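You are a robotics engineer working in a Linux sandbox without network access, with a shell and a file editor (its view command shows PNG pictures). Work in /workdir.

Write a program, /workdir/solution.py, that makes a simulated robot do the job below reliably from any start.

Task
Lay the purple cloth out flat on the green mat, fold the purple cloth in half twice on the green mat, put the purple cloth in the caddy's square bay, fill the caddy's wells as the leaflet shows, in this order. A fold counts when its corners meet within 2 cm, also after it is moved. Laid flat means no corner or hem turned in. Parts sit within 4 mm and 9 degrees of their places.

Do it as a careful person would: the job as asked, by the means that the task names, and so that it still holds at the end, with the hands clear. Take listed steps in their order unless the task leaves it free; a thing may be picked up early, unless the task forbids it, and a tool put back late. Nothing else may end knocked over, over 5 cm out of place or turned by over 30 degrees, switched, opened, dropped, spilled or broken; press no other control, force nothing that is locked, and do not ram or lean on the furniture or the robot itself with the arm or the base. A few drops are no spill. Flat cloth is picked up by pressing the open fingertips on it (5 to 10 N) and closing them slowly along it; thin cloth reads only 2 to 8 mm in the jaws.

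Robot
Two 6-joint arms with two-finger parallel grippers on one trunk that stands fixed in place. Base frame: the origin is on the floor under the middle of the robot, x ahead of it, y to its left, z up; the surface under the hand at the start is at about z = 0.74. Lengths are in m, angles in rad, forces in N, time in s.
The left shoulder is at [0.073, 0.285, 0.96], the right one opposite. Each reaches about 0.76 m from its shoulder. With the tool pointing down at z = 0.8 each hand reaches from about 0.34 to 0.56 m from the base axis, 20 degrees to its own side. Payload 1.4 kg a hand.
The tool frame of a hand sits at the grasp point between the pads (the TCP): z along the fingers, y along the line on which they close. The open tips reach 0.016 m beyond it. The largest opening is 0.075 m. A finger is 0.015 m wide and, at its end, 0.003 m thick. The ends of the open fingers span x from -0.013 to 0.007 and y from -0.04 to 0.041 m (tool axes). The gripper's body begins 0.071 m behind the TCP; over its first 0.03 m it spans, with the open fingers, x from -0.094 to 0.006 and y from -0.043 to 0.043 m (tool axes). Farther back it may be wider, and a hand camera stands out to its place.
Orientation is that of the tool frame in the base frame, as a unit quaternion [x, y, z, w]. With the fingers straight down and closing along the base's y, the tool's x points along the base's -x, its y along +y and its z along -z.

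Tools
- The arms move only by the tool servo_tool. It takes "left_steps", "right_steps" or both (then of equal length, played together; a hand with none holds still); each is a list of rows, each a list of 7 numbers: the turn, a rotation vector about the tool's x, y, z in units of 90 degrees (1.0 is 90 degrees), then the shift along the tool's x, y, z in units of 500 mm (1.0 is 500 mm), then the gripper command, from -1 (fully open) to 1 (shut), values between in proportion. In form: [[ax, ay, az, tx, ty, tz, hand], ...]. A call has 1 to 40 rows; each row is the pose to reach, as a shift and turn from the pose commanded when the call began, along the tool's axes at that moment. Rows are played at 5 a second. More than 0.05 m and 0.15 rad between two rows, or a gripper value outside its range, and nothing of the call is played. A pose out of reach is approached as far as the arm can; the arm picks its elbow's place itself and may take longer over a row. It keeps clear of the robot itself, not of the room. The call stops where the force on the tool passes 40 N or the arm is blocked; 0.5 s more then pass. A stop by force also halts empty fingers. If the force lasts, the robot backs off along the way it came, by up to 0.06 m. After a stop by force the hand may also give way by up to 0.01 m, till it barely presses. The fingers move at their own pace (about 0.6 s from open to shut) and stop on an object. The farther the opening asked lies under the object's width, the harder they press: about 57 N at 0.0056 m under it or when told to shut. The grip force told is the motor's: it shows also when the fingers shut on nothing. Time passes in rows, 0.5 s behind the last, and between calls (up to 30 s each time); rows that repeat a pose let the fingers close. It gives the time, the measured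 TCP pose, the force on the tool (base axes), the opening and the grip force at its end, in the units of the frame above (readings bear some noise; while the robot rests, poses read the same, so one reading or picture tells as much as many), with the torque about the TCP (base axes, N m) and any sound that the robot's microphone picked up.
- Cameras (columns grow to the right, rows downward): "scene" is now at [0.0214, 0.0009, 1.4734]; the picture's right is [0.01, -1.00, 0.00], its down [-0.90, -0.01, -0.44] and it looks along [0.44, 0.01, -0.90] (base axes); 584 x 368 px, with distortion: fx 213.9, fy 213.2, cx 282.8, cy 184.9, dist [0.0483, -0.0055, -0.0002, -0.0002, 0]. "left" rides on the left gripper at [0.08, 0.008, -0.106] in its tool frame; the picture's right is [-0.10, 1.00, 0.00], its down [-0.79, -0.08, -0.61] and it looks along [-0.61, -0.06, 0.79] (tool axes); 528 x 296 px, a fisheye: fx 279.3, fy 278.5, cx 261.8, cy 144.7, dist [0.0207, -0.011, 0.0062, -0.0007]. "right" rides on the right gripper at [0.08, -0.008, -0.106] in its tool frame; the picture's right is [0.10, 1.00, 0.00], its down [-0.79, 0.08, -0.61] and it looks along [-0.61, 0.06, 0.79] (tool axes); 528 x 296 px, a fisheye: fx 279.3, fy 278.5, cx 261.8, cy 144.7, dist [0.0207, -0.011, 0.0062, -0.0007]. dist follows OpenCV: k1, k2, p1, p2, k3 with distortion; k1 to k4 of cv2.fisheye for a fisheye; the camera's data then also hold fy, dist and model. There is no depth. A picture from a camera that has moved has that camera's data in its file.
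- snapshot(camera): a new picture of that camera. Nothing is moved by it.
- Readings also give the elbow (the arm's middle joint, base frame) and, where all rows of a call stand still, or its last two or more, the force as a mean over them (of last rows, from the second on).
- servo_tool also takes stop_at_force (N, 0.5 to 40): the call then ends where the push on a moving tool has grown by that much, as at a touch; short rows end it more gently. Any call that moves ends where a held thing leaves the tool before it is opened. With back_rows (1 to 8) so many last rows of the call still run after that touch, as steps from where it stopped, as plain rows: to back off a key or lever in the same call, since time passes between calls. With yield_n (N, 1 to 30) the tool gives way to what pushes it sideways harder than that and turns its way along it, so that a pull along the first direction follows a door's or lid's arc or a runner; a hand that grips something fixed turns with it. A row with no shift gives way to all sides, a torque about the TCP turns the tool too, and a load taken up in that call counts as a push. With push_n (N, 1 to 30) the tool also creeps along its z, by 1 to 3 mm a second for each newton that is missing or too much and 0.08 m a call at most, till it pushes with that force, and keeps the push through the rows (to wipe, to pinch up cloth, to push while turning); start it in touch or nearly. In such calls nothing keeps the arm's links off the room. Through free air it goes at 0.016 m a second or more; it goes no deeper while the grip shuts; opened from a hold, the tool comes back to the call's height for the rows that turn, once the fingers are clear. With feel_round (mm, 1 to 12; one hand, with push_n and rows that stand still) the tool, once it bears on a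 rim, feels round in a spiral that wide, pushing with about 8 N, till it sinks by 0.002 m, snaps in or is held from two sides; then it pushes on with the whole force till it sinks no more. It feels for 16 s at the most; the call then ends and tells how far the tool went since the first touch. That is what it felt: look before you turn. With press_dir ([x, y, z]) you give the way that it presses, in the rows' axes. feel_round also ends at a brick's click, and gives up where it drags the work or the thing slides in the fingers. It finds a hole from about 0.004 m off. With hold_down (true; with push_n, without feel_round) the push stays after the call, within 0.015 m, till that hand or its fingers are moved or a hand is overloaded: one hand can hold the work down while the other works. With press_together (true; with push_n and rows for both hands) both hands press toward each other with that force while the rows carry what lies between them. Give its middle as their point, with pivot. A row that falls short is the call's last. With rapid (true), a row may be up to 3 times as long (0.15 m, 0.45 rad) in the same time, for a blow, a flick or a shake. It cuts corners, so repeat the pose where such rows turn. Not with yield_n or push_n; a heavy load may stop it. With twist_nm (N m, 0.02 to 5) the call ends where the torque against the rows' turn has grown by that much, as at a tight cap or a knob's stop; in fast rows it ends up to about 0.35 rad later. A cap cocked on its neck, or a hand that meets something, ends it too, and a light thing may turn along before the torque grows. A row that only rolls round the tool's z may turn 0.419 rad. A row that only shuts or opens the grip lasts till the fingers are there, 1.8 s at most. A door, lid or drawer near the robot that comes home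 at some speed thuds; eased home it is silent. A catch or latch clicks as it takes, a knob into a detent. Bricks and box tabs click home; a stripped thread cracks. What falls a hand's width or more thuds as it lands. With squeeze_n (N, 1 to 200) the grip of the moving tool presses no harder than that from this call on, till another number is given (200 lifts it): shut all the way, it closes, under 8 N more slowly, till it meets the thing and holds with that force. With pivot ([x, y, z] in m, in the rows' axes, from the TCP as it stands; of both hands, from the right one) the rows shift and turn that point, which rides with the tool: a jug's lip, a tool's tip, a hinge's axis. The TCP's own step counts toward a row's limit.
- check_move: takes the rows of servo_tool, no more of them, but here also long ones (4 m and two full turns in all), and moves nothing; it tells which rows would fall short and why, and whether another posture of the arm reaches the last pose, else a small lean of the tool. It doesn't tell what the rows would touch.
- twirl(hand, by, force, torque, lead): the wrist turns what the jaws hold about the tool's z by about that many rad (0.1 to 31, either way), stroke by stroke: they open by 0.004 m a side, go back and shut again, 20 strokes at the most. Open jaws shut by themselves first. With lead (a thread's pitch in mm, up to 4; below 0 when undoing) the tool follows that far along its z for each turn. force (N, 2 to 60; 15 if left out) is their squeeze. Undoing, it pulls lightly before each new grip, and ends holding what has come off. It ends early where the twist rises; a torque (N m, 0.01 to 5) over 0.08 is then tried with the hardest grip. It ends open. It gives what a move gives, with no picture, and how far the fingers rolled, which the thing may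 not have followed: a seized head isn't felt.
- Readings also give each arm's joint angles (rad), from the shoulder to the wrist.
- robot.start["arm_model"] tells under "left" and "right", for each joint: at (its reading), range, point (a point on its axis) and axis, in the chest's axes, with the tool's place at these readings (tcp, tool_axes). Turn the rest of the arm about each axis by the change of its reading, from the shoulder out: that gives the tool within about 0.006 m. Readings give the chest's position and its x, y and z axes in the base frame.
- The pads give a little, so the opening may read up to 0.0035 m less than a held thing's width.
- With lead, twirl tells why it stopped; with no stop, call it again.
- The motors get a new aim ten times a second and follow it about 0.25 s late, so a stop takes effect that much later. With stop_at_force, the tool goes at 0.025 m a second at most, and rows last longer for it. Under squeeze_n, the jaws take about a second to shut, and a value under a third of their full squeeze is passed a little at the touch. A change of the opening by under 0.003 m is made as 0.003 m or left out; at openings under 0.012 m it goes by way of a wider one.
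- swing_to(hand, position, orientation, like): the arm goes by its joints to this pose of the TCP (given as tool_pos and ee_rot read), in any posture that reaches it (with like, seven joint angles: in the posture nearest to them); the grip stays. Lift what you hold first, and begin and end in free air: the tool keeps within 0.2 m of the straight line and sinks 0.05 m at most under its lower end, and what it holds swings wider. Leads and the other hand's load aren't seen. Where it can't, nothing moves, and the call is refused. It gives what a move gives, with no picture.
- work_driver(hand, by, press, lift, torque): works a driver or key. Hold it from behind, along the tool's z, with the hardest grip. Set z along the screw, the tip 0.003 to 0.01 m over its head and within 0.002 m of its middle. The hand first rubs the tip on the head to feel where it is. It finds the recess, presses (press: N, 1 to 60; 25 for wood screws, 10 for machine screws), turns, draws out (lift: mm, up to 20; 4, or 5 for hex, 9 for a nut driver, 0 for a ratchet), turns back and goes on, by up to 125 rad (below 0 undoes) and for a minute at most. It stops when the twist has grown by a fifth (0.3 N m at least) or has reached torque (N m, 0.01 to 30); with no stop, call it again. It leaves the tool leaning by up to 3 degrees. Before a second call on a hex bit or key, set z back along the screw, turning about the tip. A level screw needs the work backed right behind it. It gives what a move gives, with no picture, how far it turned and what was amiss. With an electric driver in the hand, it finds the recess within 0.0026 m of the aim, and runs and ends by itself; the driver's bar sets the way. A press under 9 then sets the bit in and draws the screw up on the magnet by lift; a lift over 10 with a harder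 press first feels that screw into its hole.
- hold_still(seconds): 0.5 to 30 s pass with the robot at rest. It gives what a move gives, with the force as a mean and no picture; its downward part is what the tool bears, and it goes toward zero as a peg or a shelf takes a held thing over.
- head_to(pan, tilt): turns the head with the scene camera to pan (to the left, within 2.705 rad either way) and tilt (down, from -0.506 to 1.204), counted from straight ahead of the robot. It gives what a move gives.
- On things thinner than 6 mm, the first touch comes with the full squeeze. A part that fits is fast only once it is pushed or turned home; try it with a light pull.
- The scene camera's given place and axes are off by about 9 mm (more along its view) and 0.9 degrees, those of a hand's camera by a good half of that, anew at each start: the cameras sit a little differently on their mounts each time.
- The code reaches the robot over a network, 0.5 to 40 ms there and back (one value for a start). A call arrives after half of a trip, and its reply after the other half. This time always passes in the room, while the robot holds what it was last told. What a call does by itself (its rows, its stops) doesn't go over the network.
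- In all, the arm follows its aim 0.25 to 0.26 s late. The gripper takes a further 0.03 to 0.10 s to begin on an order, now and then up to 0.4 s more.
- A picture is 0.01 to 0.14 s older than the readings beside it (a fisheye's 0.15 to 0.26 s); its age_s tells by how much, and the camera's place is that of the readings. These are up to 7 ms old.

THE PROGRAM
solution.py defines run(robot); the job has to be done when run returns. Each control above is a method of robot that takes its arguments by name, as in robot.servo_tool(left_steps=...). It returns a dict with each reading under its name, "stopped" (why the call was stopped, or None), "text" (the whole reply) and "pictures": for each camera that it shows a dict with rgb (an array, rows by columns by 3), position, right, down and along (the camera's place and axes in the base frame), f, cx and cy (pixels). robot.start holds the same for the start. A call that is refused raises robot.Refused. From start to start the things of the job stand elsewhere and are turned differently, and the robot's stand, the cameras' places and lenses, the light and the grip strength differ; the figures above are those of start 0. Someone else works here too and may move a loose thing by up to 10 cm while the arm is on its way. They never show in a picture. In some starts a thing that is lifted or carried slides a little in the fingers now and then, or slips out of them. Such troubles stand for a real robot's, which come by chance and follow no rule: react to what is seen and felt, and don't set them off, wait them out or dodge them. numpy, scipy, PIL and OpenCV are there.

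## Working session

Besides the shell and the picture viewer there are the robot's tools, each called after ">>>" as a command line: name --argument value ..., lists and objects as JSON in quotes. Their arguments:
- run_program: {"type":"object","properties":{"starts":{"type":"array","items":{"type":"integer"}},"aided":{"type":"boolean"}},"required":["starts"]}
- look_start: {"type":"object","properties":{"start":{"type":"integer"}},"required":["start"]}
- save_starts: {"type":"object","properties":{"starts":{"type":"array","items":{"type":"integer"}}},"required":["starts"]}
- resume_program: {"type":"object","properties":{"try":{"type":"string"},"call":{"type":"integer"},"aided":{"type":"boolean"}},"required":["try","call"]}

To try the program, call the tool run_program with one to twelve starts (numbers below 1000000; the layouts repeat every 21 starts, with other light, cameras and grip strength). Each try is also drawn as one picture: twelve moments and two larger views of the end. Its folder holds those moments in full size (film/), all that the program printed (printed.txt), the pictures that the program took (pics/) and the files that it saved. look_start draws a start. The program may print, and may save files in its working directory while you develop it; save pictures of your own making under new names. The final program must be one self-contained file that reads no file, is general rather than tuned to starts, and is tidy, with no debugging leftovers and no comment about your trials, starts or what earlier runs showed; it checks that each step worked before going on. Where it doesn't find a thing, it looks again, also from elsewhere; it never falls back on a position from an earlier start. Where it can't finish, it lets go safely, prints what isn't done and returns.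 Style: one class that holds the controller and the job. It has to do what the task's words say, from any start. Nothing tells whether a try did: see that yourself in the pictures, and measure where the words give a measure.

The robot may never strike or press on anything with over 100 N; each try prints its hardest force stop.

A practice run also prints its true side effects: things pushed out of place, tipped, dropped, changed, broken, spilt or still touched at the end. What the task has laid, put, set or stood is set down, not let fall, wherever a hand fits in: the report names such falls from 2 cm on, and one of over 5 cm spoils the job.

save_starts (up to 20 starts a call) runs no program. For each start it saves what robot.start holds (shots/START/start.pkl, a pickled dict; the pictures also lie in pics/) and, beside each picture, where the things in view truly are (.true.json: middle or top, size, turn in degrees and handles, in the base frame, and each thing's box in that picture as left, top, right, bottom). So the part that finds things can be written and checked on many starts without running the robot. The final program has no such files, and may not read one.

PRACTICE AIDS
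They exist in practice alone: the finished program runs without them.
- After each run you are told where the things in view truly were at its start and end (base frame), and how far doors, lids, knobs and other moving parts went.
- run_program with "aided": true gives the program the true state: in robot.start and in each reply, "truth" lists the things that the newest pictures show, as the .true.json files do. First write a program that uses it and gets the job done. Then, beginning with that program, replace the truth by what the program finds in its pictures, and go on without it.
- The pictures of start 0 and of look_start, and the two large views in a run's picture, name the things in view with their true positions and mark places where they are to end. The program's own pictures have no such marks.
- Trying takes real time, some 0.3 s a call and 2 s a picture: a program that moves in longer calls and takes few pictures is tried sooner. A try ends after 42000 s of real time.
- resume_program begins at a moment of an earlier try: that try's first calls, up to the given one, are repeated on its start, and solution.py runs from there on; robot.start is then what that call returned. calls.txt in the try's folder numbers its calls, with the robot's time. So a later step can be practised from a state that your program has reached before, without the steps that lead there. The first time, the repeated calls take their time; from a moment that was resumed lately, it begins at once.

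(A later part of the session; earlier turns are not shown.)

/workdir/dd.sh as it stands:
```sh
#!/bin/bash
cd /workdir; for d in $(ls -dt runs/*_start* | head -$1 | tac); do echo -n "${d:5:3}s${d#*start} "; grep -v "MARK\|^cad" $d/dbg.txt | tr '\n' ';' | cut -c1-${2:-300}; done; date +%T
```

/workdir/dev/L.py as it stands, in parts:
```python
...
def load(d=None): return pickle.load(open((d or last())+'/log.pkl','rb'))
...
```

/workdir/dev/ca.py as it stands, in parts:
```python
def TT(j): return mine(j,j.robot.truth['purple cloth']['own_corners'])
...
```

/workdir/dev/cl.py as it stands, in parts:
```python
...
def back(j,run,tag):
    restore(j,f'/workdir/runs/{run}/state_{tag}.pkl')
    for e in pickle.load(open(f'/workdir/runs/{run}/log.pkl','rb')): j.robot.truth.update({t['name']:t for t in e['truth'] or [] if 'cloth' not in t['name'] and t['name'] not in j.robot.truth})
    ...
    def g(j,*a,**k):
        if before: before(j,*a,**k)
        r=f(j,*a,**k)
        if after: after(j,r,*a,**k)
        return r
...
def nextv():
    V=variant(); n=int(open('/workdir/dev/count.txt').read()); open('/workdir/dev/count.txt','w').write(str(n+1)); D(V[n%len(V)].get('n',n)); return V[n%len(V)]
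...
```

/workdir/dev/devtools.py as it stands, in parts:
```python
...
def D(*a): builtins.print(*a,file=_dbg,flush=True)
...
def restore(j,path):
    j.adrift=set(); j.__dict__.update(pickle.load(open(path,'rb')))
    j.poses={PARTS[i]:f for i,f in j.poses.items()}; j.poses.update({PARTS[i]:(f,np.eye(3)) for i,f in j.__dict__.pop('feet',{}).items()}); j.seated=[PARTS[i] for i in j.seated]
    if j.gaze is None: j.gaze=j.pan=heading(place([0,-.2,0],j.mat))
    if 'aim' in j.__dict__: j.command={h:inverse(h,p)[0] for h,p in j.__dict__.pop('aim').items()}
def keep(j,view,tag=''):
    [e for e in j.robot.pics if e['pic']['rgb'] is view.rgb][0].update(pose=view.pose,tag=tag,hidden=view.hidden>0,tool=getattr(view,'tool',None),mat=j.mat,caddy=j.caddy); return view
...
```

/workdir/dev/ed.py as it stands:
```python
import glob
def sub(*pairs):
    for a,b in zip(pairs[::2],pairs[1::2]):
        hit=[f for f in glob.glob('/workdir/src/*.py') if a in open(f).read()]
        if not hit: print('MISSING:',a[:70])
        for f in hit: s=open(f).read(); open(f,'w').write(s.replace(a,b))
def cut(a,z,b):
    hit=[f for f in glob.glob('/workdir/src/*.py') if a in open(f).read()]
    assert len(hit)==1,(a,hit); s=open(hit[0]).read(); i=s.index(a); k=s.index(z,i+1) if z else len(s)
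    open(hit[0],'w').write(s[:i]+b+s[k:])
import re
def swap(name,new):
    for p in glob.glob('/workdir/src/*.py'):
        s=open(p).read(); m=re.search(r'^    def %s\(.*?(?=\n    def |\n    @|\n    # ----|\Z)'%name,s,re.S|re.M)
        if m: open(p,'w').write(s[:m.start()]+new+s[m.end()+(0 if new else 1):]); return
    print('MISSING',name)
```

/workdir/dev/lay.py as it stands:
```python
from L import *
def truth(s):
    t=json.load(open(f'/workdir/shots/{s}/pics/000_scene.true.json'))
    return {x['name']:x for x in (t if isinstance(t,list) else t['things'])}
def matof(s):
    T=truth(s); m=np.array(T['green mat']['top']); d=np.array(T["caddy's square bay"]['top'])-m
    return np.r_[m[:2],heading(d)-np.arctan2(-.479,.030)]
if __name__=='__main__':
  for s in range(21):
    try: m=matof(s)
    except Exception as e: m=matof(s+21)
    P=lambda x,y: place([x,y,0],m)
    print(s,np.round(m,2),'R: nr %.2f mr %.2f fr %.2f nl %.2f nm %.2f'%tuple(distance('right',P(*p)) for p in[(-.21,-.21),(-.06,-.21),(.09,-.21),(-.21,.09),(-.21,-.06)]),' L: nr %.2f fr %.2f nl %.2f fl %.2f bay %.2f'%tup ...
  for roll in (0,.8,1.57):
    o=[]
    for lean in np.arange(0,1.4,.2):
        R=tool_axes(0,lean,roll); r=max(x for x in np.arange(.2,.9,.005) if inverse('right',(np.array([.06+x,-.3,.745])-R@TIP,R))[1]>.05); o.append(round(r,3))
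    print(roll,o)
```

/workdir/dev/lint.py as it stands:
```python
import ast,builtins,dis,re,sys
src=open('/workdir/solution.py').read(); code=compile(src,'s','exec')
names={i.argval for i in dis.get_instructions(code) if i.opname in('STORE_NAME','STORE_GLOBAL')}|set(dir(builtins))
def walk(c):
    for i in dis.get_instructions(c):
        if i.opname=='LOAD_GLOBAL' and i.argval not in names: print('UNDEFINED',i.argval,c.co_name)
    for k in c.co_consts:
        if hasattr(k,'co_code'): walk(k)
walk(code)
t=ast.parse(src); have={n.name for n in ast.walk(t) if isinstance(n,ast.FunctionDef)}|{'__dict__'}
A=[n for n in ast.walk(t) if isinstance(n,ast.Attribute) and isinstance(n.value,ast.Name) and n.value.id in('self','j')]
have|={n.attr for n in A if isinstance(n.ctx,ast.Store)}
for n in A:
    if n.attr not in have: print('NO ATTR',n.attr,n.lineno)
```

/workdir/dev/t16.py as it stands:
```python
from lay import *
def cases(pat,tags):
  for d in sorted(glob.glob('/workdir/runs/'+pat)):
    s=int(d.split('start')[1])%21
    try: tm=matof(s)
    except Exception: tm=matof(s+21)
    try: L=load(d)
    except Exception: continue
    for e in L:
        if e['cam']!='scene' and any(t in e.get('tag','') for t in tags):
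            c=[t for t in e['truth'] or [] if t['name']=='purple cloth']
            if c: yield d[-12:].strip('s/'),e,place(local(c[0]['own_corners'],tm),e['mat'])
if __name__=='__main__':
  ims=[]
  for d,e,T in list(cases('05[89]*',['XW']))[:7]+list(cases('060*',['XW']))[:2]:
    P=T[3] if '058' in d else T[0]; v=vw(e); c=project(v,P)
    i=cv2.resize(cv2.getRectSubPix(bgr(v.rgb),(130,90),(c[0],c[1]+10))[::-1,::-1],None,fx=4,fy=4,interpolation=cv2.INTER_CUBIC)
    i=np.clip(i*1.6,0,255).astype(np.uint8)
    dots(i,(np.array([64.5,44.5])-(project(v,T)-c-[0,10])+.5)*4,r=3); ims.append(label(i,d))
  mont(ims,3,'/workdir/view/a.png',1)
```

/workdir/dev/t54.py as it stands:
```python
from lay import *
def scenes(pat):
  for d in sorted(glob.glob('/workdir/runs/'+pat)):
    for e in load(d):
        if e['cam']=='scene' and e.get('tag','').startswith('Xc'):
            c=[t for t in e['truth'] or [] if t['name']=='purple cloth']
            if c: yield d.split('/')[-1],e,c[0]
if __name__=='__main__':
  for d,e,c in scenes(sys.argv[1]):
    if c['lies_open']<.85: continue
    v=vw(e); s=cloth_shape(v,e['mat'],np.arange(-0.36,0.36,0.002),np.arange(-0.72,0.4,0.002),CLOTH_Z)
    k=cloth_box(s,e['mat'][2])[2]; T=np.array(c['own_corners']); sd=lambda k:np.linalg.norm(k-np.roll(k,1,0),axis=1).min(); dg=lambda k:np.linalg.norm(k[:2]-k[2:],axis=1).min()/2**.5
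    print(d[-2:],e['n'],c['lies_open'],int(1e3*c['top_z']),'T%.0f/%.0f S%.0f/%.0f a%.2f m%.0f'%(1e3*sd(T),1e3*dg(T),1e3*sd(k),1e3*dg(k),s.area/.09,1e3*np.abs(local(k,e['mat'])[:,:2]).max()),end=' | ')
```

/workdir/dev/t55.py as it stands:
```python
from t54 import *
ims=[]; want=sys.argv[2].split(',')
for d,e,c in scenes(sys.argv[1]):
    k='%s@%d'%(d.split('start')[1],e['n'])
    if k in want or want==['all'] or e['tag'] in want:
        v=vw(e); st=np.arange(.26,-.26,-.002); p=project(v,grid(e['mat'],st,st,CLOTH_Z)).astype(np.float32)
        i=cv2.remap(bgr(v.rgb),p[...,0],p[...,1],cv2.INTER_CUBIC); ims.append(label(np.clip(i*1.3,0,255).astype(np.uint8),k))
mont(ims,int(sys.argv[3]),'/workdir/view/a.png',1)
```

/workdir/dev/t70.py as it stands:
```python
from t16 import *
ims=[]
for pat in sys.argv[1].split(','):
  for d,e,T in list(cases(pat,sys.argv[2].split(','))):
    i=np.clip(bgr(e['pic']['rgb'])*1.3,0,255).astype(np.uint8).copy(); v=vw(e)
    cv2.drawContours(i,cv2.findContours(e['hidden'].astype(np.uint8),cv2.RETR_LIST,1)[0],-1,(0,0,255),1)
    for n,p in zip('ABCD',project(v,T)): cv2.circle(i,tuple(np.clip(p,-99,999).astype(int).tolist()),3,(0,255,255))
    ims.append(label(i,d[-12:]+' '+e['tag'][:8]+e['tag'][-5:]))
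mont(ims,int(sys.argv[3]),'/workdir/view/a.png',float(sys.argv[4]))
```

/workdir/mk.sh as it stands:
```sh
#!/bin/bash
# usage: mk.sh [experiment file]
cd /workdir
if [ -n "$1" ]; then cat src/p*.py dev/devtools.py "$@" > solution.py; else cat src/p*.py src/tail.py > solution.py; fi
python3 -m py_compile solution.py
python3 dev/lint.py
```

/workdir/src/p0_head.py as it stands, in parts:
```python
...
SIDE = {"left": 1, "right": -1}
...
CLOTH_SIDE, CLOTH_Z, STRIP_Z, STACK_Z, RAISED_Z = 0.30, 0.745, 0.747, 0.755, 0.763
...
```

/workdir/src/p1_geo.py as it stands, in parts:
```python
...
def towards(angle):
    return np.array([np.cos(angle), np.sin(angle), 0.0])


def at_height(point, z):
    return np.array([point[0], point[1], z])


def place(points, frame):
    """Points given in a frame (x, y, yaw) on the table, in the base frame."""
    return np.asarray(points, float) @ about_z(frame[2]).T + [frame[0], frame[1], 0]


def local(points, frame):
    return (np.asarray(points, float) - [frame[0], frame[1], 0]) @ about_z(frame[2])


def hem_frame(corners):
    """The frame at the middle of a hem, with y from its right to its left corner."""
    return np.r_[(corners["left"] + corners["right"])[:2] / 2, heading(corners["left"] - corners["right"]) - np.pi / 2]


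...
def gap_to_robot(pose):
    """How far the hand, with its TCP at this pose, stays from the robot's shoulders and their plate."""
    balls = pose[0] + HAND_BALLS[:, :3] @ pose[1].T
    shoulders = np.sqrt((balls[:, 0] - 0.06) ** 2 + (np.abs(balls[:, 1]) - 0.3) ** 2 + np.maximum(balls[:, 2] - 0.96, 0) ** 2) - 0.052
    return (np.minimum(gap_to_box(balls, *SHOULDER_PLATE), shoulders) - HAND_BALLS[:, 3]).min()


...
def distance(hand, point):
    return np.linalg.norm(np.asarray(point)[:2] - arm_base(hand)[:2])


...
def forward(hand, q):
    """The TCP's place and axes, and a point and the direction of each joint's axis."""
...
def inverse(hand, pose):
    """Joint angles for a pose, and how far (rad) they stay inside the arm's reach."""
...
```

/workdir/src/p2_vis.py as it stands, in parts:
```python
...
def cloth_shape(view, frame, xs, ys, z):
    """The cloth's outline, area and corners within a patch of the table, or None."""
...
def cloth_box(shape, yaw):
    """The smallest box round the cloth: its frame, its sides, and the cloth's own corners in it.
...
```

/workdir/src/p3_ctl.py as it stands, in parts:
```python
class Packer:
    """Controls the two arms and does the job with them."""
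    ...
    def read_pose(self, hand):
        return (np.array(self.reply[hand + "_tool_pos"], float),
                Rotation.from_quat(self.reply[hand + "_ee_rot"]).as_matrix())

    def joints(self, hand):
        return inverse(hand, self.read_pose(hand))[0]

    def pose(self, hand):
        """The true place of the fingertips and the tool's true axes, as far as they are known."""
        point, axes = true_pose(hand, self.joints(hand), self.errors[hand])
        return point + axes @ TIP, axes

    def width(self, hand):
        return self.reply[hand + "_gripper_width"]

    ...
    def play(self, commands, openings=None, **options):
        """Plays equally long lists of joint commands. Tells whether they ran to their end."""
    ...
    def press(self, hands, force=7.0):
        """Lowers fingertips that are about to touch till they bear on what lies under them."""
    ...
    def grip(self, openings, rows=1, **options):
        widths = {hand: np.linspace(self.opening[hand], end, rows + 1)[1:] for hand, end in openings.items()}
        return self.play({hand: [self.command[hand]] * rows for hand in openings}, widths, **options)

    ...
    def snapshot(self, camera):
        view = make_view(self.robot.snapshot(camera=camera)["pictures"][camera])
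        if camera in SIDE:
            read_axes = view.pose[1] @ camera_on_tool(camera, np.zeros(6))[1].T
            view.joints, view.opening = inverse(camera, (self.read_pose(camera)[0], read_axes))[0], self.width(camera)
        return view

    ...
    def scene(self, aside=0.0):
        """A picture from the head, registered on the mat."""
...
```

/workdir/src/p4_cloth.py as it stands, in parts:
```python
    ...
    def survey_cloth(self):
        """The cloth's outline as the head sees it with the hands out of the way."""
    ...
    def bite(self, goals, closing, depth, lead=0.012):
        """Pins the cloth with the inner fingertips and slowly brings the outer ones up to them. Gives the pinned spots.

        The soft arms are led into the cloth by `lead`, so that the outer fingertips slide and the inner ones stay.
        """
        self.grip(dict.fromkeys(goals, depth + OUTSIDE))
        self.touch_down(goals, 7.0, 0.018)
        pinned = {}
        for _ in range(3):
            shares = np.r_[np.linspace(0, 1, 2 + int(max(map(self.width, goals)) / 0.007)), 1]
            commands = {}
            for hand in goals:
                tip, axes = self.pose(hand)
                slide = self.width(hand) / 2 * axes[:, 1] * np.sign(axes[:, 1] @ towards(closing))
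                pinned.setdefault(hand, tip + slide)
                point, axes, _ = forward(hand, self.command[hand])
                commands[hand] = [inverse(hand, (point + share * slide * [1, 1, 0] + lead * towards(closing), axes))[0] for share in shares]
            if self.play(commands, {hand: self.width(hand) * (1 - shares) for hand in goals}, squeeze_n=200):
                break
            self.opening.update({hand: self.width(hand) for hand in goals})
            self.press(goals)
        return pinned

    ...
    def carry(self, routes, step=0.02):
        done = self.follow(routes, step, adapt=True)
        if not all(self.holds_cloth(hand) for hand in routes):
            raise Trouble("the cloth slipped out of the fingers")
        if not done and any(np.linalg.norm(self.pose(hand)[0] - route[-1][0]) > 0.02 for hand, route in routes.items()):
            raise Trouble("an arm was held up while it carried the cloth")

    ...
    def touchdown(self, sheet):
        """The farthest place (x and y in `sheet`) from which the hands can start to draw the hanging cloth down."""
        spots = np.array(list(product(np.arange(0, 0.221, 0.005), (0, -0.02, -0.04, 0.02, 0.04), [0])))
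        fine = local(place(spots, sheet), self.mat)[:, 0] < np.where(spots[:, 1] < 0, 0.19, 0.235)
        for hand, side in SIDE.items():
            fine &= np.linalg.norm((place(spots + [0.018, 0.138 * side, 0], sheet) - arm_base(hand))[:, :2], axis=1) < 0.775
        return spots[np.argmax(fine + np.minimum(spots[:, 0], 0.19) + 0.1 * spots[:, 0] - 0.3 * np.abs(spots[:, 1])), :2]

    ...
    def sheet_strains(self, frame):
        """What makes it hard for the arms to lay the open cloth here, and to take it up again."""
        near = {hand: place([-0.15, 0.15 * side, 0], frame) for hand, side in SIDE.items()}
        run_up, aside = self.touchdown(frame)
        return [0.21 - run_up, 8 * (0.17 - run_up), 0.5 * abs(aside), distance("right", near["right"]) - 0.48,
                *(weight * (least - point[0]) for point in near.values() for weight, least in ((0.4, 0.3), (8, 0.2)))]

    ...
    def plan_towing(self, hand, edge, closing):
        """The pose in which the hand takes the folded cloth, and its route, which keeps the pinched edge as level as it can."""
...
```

```bash
cd /workdir && d=$(ls -dt runs/*_start* | head -1); cat $d/dbg.txt | cut -c1-500; ls $d/pics | head; python3 -c "
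import cv2,glob,numpy as np
f=sorted(glob.glob('$d/pics/*.png')); a=cv2.imread([x for x in f if 'left' in x][-2]); b=cv2.imread([x for x in f if 'scene' in x][-2]); cv2.imwrite('view/a.png',np.hstack([a,b[40:336]]))"
```

```text
t: 164.9
left_tool_pos: [0.2695, 0.3647, 0.7591]
left_ee_rot: [0.764, -0.643, 0.054, -0.016]
left_force: [-0.3, 0.4, 3.8]
left_wrist_torque: [0.03, -0.09, 0.03]
left_gripper_width: 0.031
left_finger_force: 0.0
left_joint angles: [-0.56, 0.265, 0.0, 2.602, 0.211, 1.477, 1.187]
left_elbow: [0.136, 0.347, 1.215]
right_tool_pos: [0.3325, 0.1087, 0.7696]
right_ee_rot: [0.746, -0.659, -0.012, -0.092]
right_force: [0.9, 3.1, 1.6]
right_wrist_torque: [-0.02, 0.04, 0.01]
right_gripper_width: 0.009
right_finger_force: 0.1
right_joint angles: [1.042, 1.014, 0.0, 1.152, 0.791, 1.583, -0.653]
right_elbow: [0.1831, -0.089, 1.099]
left joints allow a turn about the tool's z of: [3.491, -0.524]
right joints allow a turn about the tool's z of: [2.793, -1.396]
chest position: [-0.0, 0.0001, 0.96]
chest axes: [[1.0, 0.0, 0.0001], [0.0, 1.0, 0.0], [-0.0001, 0.0, 1.0]]
head pan, tilt: [0.281, 1.002]
stops so far: 1, the hardest at 75 N
stopped in row 6 (left hand): the force on the tool passed its limit at 75 N (the readings are from after the stop); the commanded pose is now the measured one
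MARK end 2 t 165
!3 5r arm was blocked (ha
stopped in row 5 (right hand): the arm was blocked (hand on something outside); the commanded pose is now the measured one [0.9, 0.7, 2.4] [-2.0, -4.0, 0.9] [0.2804, 0.3674, 0.7594] [-0.559, 0.321, 0.0, 2.519, 0.281, 1.457, 1.199] [-0.9632 -0.0017  2.2728  0.7536  1.5434  0.6526]
122_left.json
122_left.png
123_scene.json
123_scene.png
130_scene.json
130_scene.png
131_left.json
131_left.png
132_right.json
132_right.png
```

View /workdir/view/a.png

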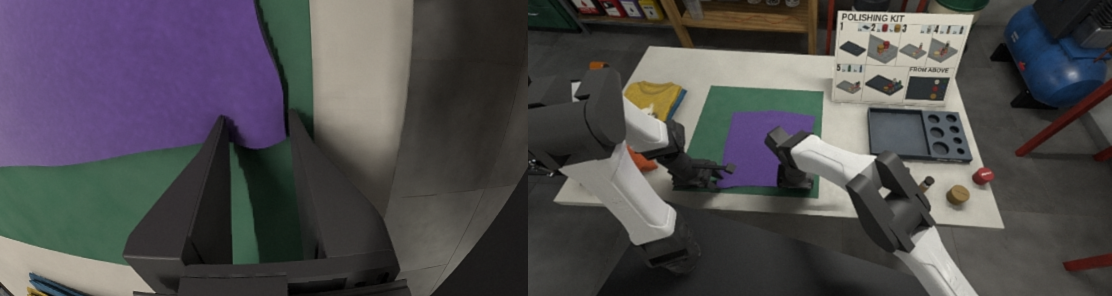

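```bash
cd /workdir && cat > dev/e58.py <<'E'
def experiment(j):
    V=nextv(); back(j,'145_start68',82); L=np.load('/workdir/runs/145_start68/lag.npy')
    for h in SIDE:
        i=[i for i,r in enumerate(L) if r[0]==SIDE[h] and np.linalg.norm(r[17:]-j.read_pose(h)[0])<.0015][-1]; j.command[h]=L[i,2:8]; j.opening[h]=.043
    closing=hem_frame({h:j.pose(h)[0] for h in SIDE})[2]; shares=np.r_[np.linspace(0,1,8),1]; C={}
    for h in SIDE:
        tip,axes=j.pose(h); slide=j.width(h)/2*axes[:,1]*np.sign(axes[:,1]@towards(closing)); p,a,_=forward(h,j.command[h])
        C[h]=[inverse(h,(p+s*slide*[1,1,0]+.012*towards(closing),a))[0] for s in shares]
    j.play(C,{h:j.width(h)*(1-shares) for h in SIDE},squeeze_n=V['sq'])
    D(j.reply['stopped'],[(j.width(h),j.reply[h+'_force'],j.reply[h+'_finger_force']) for h in SIDE],j.reply['t']); j.grip({h:.03 for h in SIDE})
E
echo "[dict(sq=200),dict(sq=20)]" > dev/variant.txt; echo 0 > dev/count.txt; ./mk.sh dev/cl.py dev/pa.py dev/ca.py dev/e58.py
```

```text
(no output)
```

>>> resume_program --try "145_start68" --call 95 --aided true

```text
start 68: the program ran to its end; ended at 178 s after 10 calls; force stops 1, the hardest at 78 N; side effects: none; picture: runs/149_start68/film.png
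truly, at the start (base frame, m): purple cloth middle [0.496, 0.03, 0.749], its own corners [[0.598, -0.005, 0.762], [0.313, 0.033, 0.766], [0.369, 0.037, 0.748], [0.652, 0.101, 0.743]], 43% lying open; green mat top [0.483, 0.324, 0.741], turned -77.0 degrees; caddy's square bay top [0.617, -0.136, 0.745], turned -77.0 degrees; wax tin middle [0.435, -0.325, 0.76], turned 78.0 degrees; chrome paste tin middle [0.519, -0.397, 0.76], turned 119.0 degrees; alloy polish bottle middle [0.332, -0.085, 0.782], turned -128.0 degrees; touch-up paint bottle middle [0.457, -0.171, 0.77], turned 120.0 degrees; visor spray bottle middle [0.402, -0.161, 0.785], turned -155.0 degrees; saddle soap bottle middle [0.453, -0.089, 0.78], turned -150.0 degrees; spoke brush middle [0.43, -0.229, 0.777], turned -91.0 degrees
truly, at the end (base frame, m):
```

>>> resume_program --try "145_start68" --call 95 --aided true

```text
start 68: the program ran to its end; ended at 178 s after 8 calls; force stops 0; side effects: none; picture: runs/150_start68/film.png
truly, at the start (base frame, m): purple cloth middle [0.496, 0.03, 0.749], its own corners [[0.598, -0.005, 0.762], [0.313, 0.033, 0.766], [0.369, 0.037, 0.748], [0.652, 0.101, 0.743]], 43% lying open; green mat top [0.483, 0.324, 0.741], turned -77.0 degrees; caddy's square bay top [0.617, -0.136, 0.745], turned -77.0 degrees; wax tin middle [0.435, -0.325, 0.76], turned 78.0 degrees; chrome paste tin middle [0.519, -0.397, 0.76], turned 119.0 degrees; alloy polish bottle middle [0.332, -0.085, 0.782], turned -128.0 degrees; touch-up paint bottle middle [0.457, -0.171, 0.77], turned 120.0 degrees; visor spray bottle middle [0.402, -0.161, 0.785], turned -155.0 degrees; saddle soap bottle middle [0.453, -0.089, 0.78], turned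 -150.0 degrees; spoke brush middle [0.43, -0.229, 0.777], turned -91.0 degrees
truly, at the end (base frame, m):
```

```bash
cd /workdir && ./dd.sh 2
```

```text
149s68 0;!1 6l force on tool passe;stopped in row 6 (left hand): the force on the tool passed its limit at 78 N (the readings are from after the stop); the commanded pose is now the measured one [(0.03, [0.2, 1.1, 2.1], 0.6), (0.0125, [1.1, 2.6, 1.7], 0.1)] 165.1;
150s68 1;None [(0.005, [-5.4, 3.0, 15.3], 8.8), (0.0045, [-3.7, -2.1, 6.1], 37.3)] 166.0;
19:17:55
```

```bash
cd /workdir && cat > dev/x.py <<'E'
from ed import *
sub('''for hand in goals}, squeeze_n=200):
                break
            self.opening.update({hand: self.width(hand) for hand in goals})
            self.press(goals)
''','''for hand in goals}, squeeze_n=20):
                break
            self.opening.update({hand: self.width(hand) for hand in goals})
            self.press(goals)
        self.grip(dict.fromkeys(goals, 0.0), squeeze_n=200)
''')
E
cd dev; python3 x.py; python3 t55.py "145_start[67][12]" 61@81,61@82,61@83,61@84,61@85,61@86,72@77,72@92,72@108,72@134,72@152 6; python3 - <<'E'
from t20 import *
np.set_printoptions(precision=3,suppress=True,linewidth=200)
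for s in (61,72):
    j=Packer(Fake); restore(j,'/workdir/runs/145_start%d/state_end.pkl'%s); print(s,'sheet',j.sheet,'in mat',local(at_height(j.sheet,0),j.mat),j.sheet[2]-j.mat[2],j.touchdown(j.sheet),np.round(j.sheet_strains(j.sheet),3))
L=np.load('/workdir/runs/145_start61/lag.npy')
for r in L[(L[:,0]==-1)][18:32]: print(int(r[1]),r[8:14],r[17:])
E
```

```text
61 sheet [0.371 0.324 0.311] in mat [ 0.011 -0.011  0.   ] -0.3 [ 0.19 -0.02] [ 0.02  -0.16   0.01   0.005  0.047  0.141  0.01  -0.594]
72 sheet [0.354 0.347 0.36 ] in mat [ 0.022 -0.022  0.   ] -0.2 [ 0.17 -0.02] [ 0.04   0.     0.01   0.018  0.056  0.312  0.013 -0.534]
13 [0.536 1.285 0.724 0.511 1.251 0.473] [0.556 0.078 0.778]
4 [0.538 1.276 0.724 0.513 1.258 0.473] [0.558 0.079 0.783]
7 [0.579 1.14  0.644 0.702 1.422 0.73 ] [0.557 0.089 0.871]
22 [0.642 0.995 0.613 0.902 1.325 1.145] [0.498 0.128 0.962]
22 [0.646 0.949 0.606 0.937 1.311 1.285] [0.492 0.131 0.992]
11 [0.927 0.744 0.705 0.93  1.66  1.916] [0.407 0.206 1.078]
11 [ 0.787  1.166  0.616 -0.005  1.787  1.831] [0.591 0.24  1.032]
29 [1.101 0.759 1.693 0.264 1.759 1.911] [0.286 0.166 0.783]
28 [-1.478 -0.094  1.862  1.276  1.593 -0.068] [ 0.074 -0.526  0.991]
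1 [-1.48  -0.086  1.861  1.279  1.593 -0.07 ] [ 0.073 -0.527  0.989]
27 [1.056 0.876 0.953 1.246 1.564 1.286] [0.258 0.138 0.884]
23 [ 1.115  0.37   1.782  0.393  1.389 -1.456] [0.286 0.131 0.915]
3 [ 1.121  0.532  1.936  0.084  1.393 -1.456] [0.284 0.132 0.826]
3 [ 1.119  0.609  1.958 -0.016  1.389 -1.45 ] [0.284 0.132 0.796]
```

View /workdir/view/a.png

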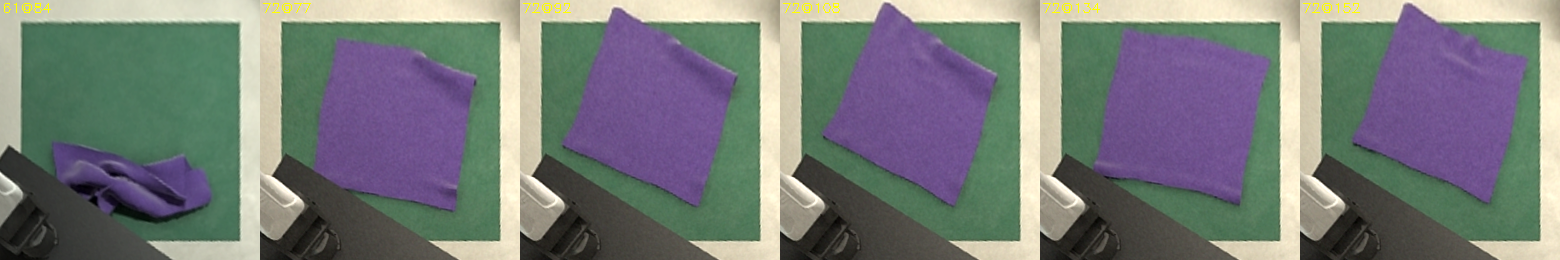

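```bash
cd /workdir/dev; sed -n '/^def gap_to_robot/,/^def arm_base/p;/^def inverse/,/^def true_pose/p' ../src/p1_geo.py; sed -n '72,82p' ../runs/145_start61/calls.txt | tr '\n' ';'; cat > e58.py <<'E'
def experiment(j):
    D(j.reply['text']); back(j,'145_start61',84)
    for h in SIDE: D(h,j.pose(h),gap_to_robot(j.read_pose(h)))
    j.command={h:j.joints(h) for h in SIDE}; j.adrift=set(SIDE); j.opening={h:0 for h in SIDE}
    keep(j,j.scene(),'Xa'); j.grip({h:.03 for h in SIDE},3); D([j.width(h) for h in SIDE]); j.survey_cloth()
E
cd ..; ./mk.sh dev/cl.py dev/pa.py dev/ca.py dev/e58.py
```

```text
def gap_to_robot(pose):
    """How far the hand, with its TCP at this pose, stays from the robot's shoulders and their plate."""
    balls = pose[0] + HAND_BALLS[:, :3] @ pose[1].T
    shoulders = np.sqrt((balls[:, 0] - 0.06) ** 2 + (np.abs(balls[:, 1]) - 0.3) ** 2 + np.maximum(balls[:, 2] - 0.96, 0) ** 2) - 0.052
    return (np.minimum(gap_to_box(balls, *SHOULDER_PLATE), shoulders) - HAND_BALLS[:, 3]).min()


def arm_base(hand):
def inverse(hand, pose):
    """Joint angles for a pose, and how far (rad) they stay inside the arm's reach."""
    side, forearm = SIDE[hand], np.linalg.norm(FOREARM)
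    wrist = pose[0] - pose[1] @ WRIST_TO_TCP - arm_base(hand)
    swing = heading(wrist)
    m = about_z(-swing) @ pose[1] @ DOWN
    pitch, yaw, roll = np.arctan2(m[0, 2], m[2, 2]), np.arcsin(-m[1, 2]), np.arctan2(m[1, 0], m[1, 1])
    out = np.hypot(wrist[0], wrist[1]) - 0.02 + WRIST_DROP * np.sin(pitch)
    up = wrist[2] + WRIST_DROP * np.cos(pitch)
    span = np.hypot(out, up)
    bend = np.arccos(np.clip((span ** 2 - UPPER_ARM ** 2 - forearm ** 2) / (2 * UPPER_ARM * forearm), -1, 1))
    shoulder = np.arctan2(out, up) - np.arctan2(forearm * np.sin(bend), UPPER_ARM + forearm * np.cos(bend))
    elbow = bend + np.arctan2(FOREARM[2], FOREARM[0])
    q = np.array([-side * swing, shoulder, elbow, pitch + np.pi - shoulder - elbow,
                  side * yaw + np.pi / 2, side * roll])
    return q, min((q - JOINT_RANGE[:, 0]).min(), (JOINT_RANGE[:, 1] - q).min(),
                  10 * (UPPER_ARM + forearm - span), 10 * gap_to_robot(pose))


def true_pose(hand, q, errors, slopes=False):
72 128.1 s servo_tool;73 131.1 s servo_tool;74 134.0 s servo_tool;75 135.5 s hold_still;76 142.1 s servo_tool;77 142.8 s servo_tool;78 144.5 s servo_tool;79 146.0 s servo_tool;80 146.7 s swing_to;81 147.4 s swing_to;82 153.6 s servo_tool;
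```

>>> resume_program --try "145_start61" --call 76 --aided true

```text
start 61: the program ran to its end; ended at 158 s after 12 calls; force stops 0; side effects: none; picture: runs/151_start61/film.png
truly, at the start (base frame, m): purple cloth middle [0.477, 0.059, 0.749], its own corners [[0.584, 0.065, 0.762], [0.306, -0.009, 0.766], [0.357, 0.016, 0.748], [0.594, 0.184, 0.743]], 43% lying open; green mat top [0.352, 0.326, 0.741], turned -55.0 degrees; caddy's square bay top [0.651, -0.049, 0.745], turned -55.0 degrees; wax tin middle [0.549, -0.165, 0.76], turned -64.0 degrees; chrome paste tin middle [0.569, -0.356, 0.76], turned 127.0 degrees; alloy polish bottle middle [0.506, -0.255, 0.782], turned -2.0 degrees; touch-up paint bottle middle [0.423, -0.13, 0.77], turned 67.0 degrees; visor spray bottle middle [0.578, -0.227, 0.785], turned 84.0 degrees; saddle soap bottle middle [0.474, -0.201, 0.78], turned 53.0 degrees; spoke brush middle [0.474, -0.079, 0.777], turned 132.0 degrees
truly, at the end (base frame, m):
```

```bash
cd /workdir && d=$(ls -dt runs/*_start* | head -1); grep -v "chest\|head pan\|torque\|allow" $d/dbg.txt | cut -c1-400; cd dev; python3 t55.py ${d:5} all 3
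```

```text
t: 142.1
left_tool_pos: [0.2158, 0.4177, 0.7718]
left_ee_rot: [0.802, -0.558, 0.082, 0.196]
left_force: [-1.4, -3.3, 2.1]
left_gripper_width: 0.0023
left_finger_force: 48.1
left_joint angles: [-0.965, 0.553, 0.0, 2.232, 0.754, 1.412, 0.927]
left_elbow: [0.15, 0.4309, 1.1841]
right_tool_pos: [0.2861, 0.1664, 0.7831]
right_ee_rot: [0.402, 0.887, 0.204, 0.106]
right_force: [0.0, 1.9, 1.8]
right_gripper_width: 0.0043
right_finger_force: 41.5
right_joint angles: [1.101, 0.759, 0.0, 1.693, 0.264, 1.759, 1.911]
right_elbow: [0.1511, -0.1202, 1.1511]
right hand out of reach, approached as far as the arm can: row 29 (row 29: the arm would meet the robot's body; short by 0.007 m and 0.0 rad)
left (array([0.2188, 0.4157, 0.7572]), array([[ 0.3824, -0.9199, -0.0863],
       [-0.8616, -0.3213, -0.3928],
       [ 0.3336,  0.2246, -0.9156]])) 0.006284647103599536
right (array([0.2965, 0.1683, 0.7675]), array([[-0.6107,  0.7122,  0.3461],
       [ 0.7918,  0.5473,  0.271 ],
       [ 0.0036,  0.4396, -0.8982]])) 0.021273555338275706
[0.0304, 0.03]
MARK end 7 t 153
```

View /workdir/view/a.png

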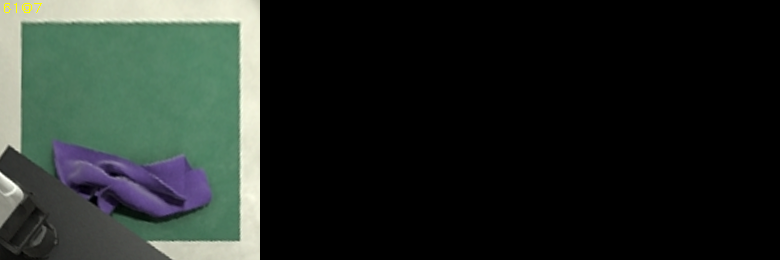

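```bash
cd /workdir && python3 -c "
import cv2,glob,numpy as np
f=sorted(glob.glob('runs/151_start61/pics/*scene.png')); print(f); g=sorted(glob.glob('runs/145_start61/film/*')); print([x.split('/')[-1] for x in g])
a=cv2.imread(f[0]); b=cv2.imread(g[4]); b=cv2.resize(b,(b.shape[1]*368//b.shape[0],368)); cv2.imwrite('view/a.png',np.hstack([a,b]))"
```

```text
['runs/151_start61/pics/098_scene.png', 'runs/151_start61/pics/105_scene.png', 'runs/151_start61/pics/108_scene.png']
['00_0s.png', '01_16s.png', '02_41s.png', '03_61s.png', '04_83s.png', '05_110s.png', '06_154s.png', '07_184s.png', '08_231s.png', '09_280s.png', '10_338s.png', '11_363s.png']
```

View /workdir/view/a.png

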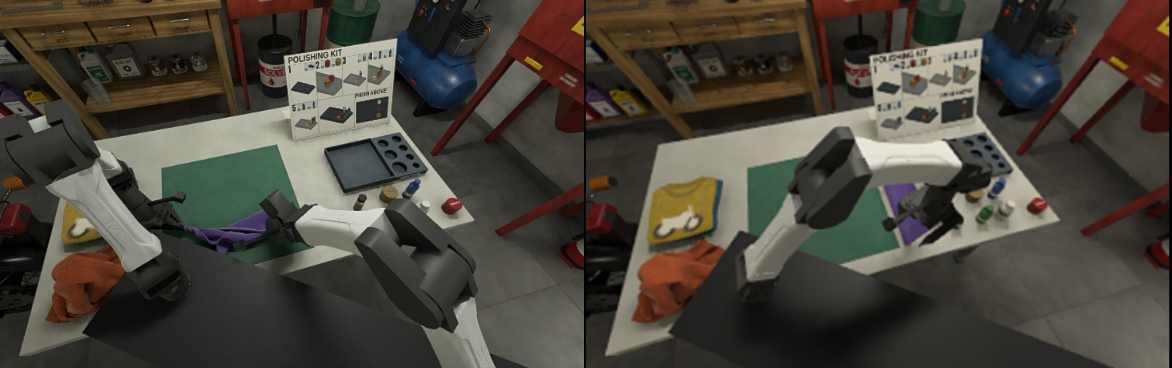

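```bash
cd /workdir; cat > dev/e58.py <<'E'
def experiment(j):
    back(j,'145_start61',84); j.command={h:j.joints(h) for h in SIDE}; j.adrift=set(SIDE); j.opening={h:0 for h in SIDE}
    for c in ('scene','left','right'): j.snapshot(c)
    D(TT(j),[j.pose(h)[0] for h in SIDE],[j.width(h) for h in SIDE])
E
./mk.sh dev/cl.py dev/pa.py dev/ca.py dev/e58.py
```

```text
(no output)
```

>>> resume_program --try "145_start61" --call 75 --aided true

```text
start 61: the program ran to its end; ended at 142 s after 10 calls; force stops 1, the hardest at 40 N; side effects: pk cloth is still touched; picture: runs/152_start61/film.png
truly, at the start (base frame, m): purple cloth middle [0.477, 0.059, 0.749], its own corners [[0.584, 0.065, 0.762], [0.306, -0.009, 0.766], [0.357, 0.016, 0.748], [0.594, 0.184, 0.743]], 43% lying open; green mat top [0.352, 0.326, 0.741], turned -55.0 degrees; caddy's square bay top [0.651, -0.049, 0.745], turned -55.0 degrees; wax tin middle [0.549, -0.165, 0.76], turned -64.0 degrees; chrome paste tin middle [0.569, -0.356, 0.76], turned 127.0 degrees; alloy polish bottle middle [0.506, -0.255, 0.782], turned -2.0 degrees; touch-up paint bottle middle [0.423, -0.13, 0.77], turned 67.0 degrees; visor spray bottle middle [0.578, -0.227, 0.785], turned 84.0 degrees; saddle soap bottle middle [0.474, -0.201, 0.78], turned 53.0 degrees; spoke brush middle [0.474, -0.079, 0.777], turned 132.0 degrees
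truly, at the end (base frame, m): purple cloth middle [0.533, 0.227, 1.09], its own corners [[0.581, 0.124, 1.12], [0.466, 0.388, 1.119], [0.431, 0.281, 1.055], [0.607, 0.12, 1.025]], 21% lying open; green mat top [0.352, 0.326, 0.741], turned -55.0 degrees; caddy's square bay top [0.651, -0.049, 0.745], turned -55.0 degrees; polishing kit leaflet middle [0.889, 0.093, 0.873], turned -56.0 degrees
```

```bash
cd /workdir && d=$(ls -dt runs/*_start* | head -1); head -5 $d/dbg.txt; cd dev; python3 t70.py 145_start61 "nip_corner l5,scoop,inspect_corner r5,inspect_corner r6" 3 0.8; cd ..; python3 -c "
import cv2,glob,numpy as np
f=sorted(glob.glob('$d/pics/*.png'))[:3]; a=cv2.imread('view/a.png')[:237]; b=np.hstack([cv2.resize(cv2.imread(x),(a.shape[1]//3,237)) for x in f]); cv2.imwrite('view/a.png',np.vstack([a[:,:b.shape[1]],b]))"
```

```text
[[0.5968 0.2302 1.026 ]
 [0.5137 0.4901 1.065 ]
 [0.4777 0.4131 0.958 ]
 [0.6568 0.2442 0.938 ]] [array([0.542 , 0.4935, 1.0417]), array([0.608 , 0.2455, 1.0262])] [0.0023, 0.0043]
MARK end 3 t 136
```

View /workdir/view/a.png

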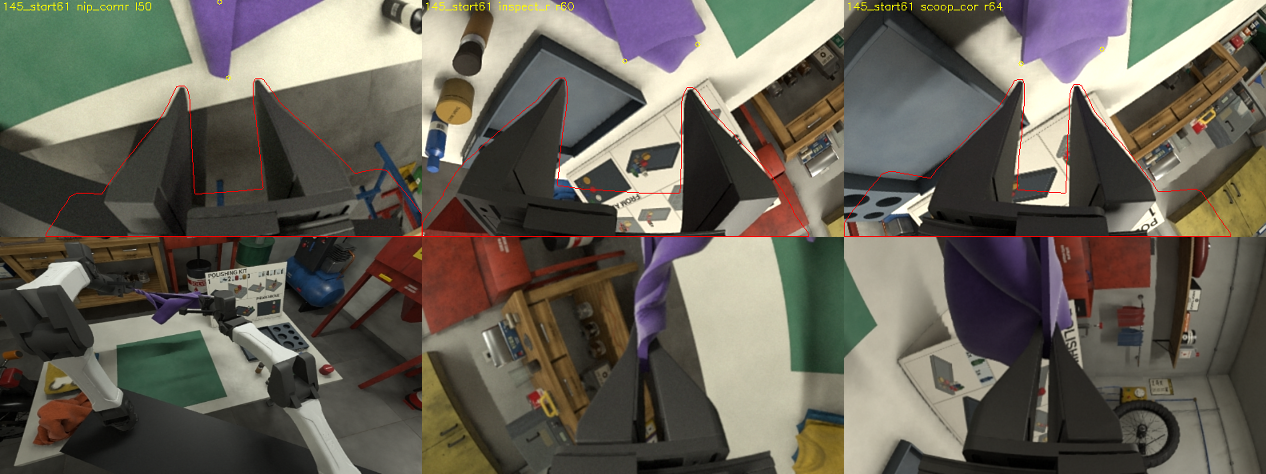

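```bash
cd /workdir; n=0; for f in runs/{09,1}*/dbg.txt; do if grep -q "open" $f && [ $(wc -l < ${f%dbg.txt}calls.txt) -gt 90 ]; then n=$((n+1)); fi; done; echo $n; for f in $(grep -l "cloth slipped" runs/{09,1}*/dbg.txt); do echo "${f:5:11} $(grep -v "MARK\|^cad" $f | tr '\n' ';' | sed 's/the cloth slipped out of the fingers/SLIP/g' | cut -c1-230)"; done
```

```text
69
099_start54 @75 open 0.96 s280;!82  l:meet the other ar;!83  l:meet the other ar;!84  l:meet the other ar;!89 6l held thing left too;SLIP;@102 open 1.0 s286;!115 7r held thing left too;@133 A-31/12 B-8/10;@161 A-5/12 B-8/5 D18/6 M26;r-0.2;@18
099_start56 @75 open 0.99 s291;!90 5l held thing left too;SLIP;the right hand missed its corner of the cloth;the right hand missed its corner of the cloth;the right hand missed its corner of the cloth;the right hand missed its corner of the c
113_start72 ;@2 open 0.96 s284;!9  l:meet the robot's ;!10  l:meet the robot's ;!11  l:meet the robot's ;!12  l:meet the robot's ;b l(-37 25 -49)w0.0 r(-2 -2 2)w6.4;EXC Trouble('SLIP') ['experiment:2070', 'fold_first:1507', 'carry_hem:1456', 
119_start63 !66 4r held thing left too;SLIP;the right hand missed its corner of the cloth;@145 open 0.74 s103 NOTFLAT;a corner of the cloth is not where it was expected;@169 open 0.75 s103 NOTFLAT;@205 open 0.84 s67 NOTFLAT;@242 open 0.83 s75
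119_start72 !14  l:meet the robot's ;SLIP;@82 open 0.95 s227 NOTFLAT;@95 open 0.95 s284 NOTFLAT;@108 open 0.93 s272 NOTFLAT;@138 open 0.9 s251 NOTFLAT;@151 open 0.91 s271 NOTFLAT;@168 open 0.89 s266 NOTFLAT;@197 open 0.8 s153 NOTFLAT;!201  l:
```

```bash
cd /workdir/dev; sed -n 1,12p t54.py | cut -c1-200; cat > t71.py <<'E'
from t54 import *
from t20 import Fake
for d,e,c in scenes(sys.argv[1]):
    if e['tag'] in('Xc1','Xc2') and d[-2:] in ('57','59','67','66','72'):
        j=Packer(Fake); restore(j,'/workdir/runs/%s/state_%d.pkl'%(d.split('/')[-1],e['n'])); v=vw(e)
        s=cloth_shape(v,j.mat,np.arange(-.36,.36,.002),np.arange(-.72,.4,.002),CLOTH_Z); f,z,_=cloth_box(s,j.mat[2]); edge=place([0,-z[1]/2,STACK_Z],f)
        if local(edge,j.mat)[1]<-.3: continue
        try: r='l%.2f'%j.plan_towing('right',edge,f[2]+np.pi/2)[0][1][2,0] if e['tag']=='Xc2' else ''
        except Trouble: r='no'
        print(d[-2:],e['tag'],np.round(local(edge,j.mat)[:2],3),np.round(z,3),'yaw%.2f'%(f[2]-j.mat[2]),'dR%.3f'%distance('right',edge),r)
E
python3 t71.py "145_*"
```

```text
from lay import *
def scenes(pat):
  for d in sorted(glob.glob('/workdir/runs/'+pat)):
    for e in load(d):
        if e['cam']=='scene' and e.get('tag','').startswith('Xc'):
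            c=[t for t in e['truth'] or [] if t['name']=='purple cloth']
            if c: yield d.split('/')[-1],e,c[0]
if __name__=='__main__':
  for d,e,c in scenes(sys.argv[1]):
    if c['lies_open']<.85: continue
    v=vw(e); s=cloth_shape(v,e['mat'],np.arange(-0.36,0.36,0.002),np.arange(-0.72,0.4,0.002),CLOTH_Z)
    k=cloth_box(s,e['mat'][2])[2]; T=np.array(c['own_corners']); sd=lambda k:np.linalg.norm(k-np.roll(k,1,0),axis=1).min(); dg=lambda k:np.linalg.norm(k[:2]-k[2:],axis=1).min()/2**.5
57 Xc1 [-0.079 -0.188] [0.173 0.305] yaw0.05 dR0.637 
57 Xc2 [-0.078 -0.167] [0.168 0.157] yaw0.08 dR0.654 l-0.74
57 Xc2 [-0.02  -0.278] [0.175 0.149] yaw0.24 dR0.609 l-0.52
59 Xc1 [-0.079 -0.194] [0.17  0.312] yaw0.00 dR0.641 
59 Xc2 [-0.074 -0.177] [0.167 0.163] yaw0.04 dR0.658 no
59 Xc2 [-0.035 -0.284] [0.168 0.152] yaw0.19 dR0.597 l-0.52
66 Xc1 [-0.095 -0.2  ] [0.17  0.308] yaw0.07 dR0.628 
66 Xc2 [-0.1   -0.169] [0.168 0.153] yaw0.07 dR0.648 l-0.74
67 Xc1 [-0.089 -0.188] [0.161 0.314] yaw-0.01 dR0.629 
67 Xc2 [-0.09  -0.175] [0.163 0.159] yaw0.07 dR0.640 l-0.71
72 Xc1 [ 0.019 -0.167] [0.163 0.31 ] yaw-0.31 dR0.640 
72 Xc2 [ 0.026 -0.155] [0.16  0.167] yaw-0.31 dR0.650 l-0.74
```

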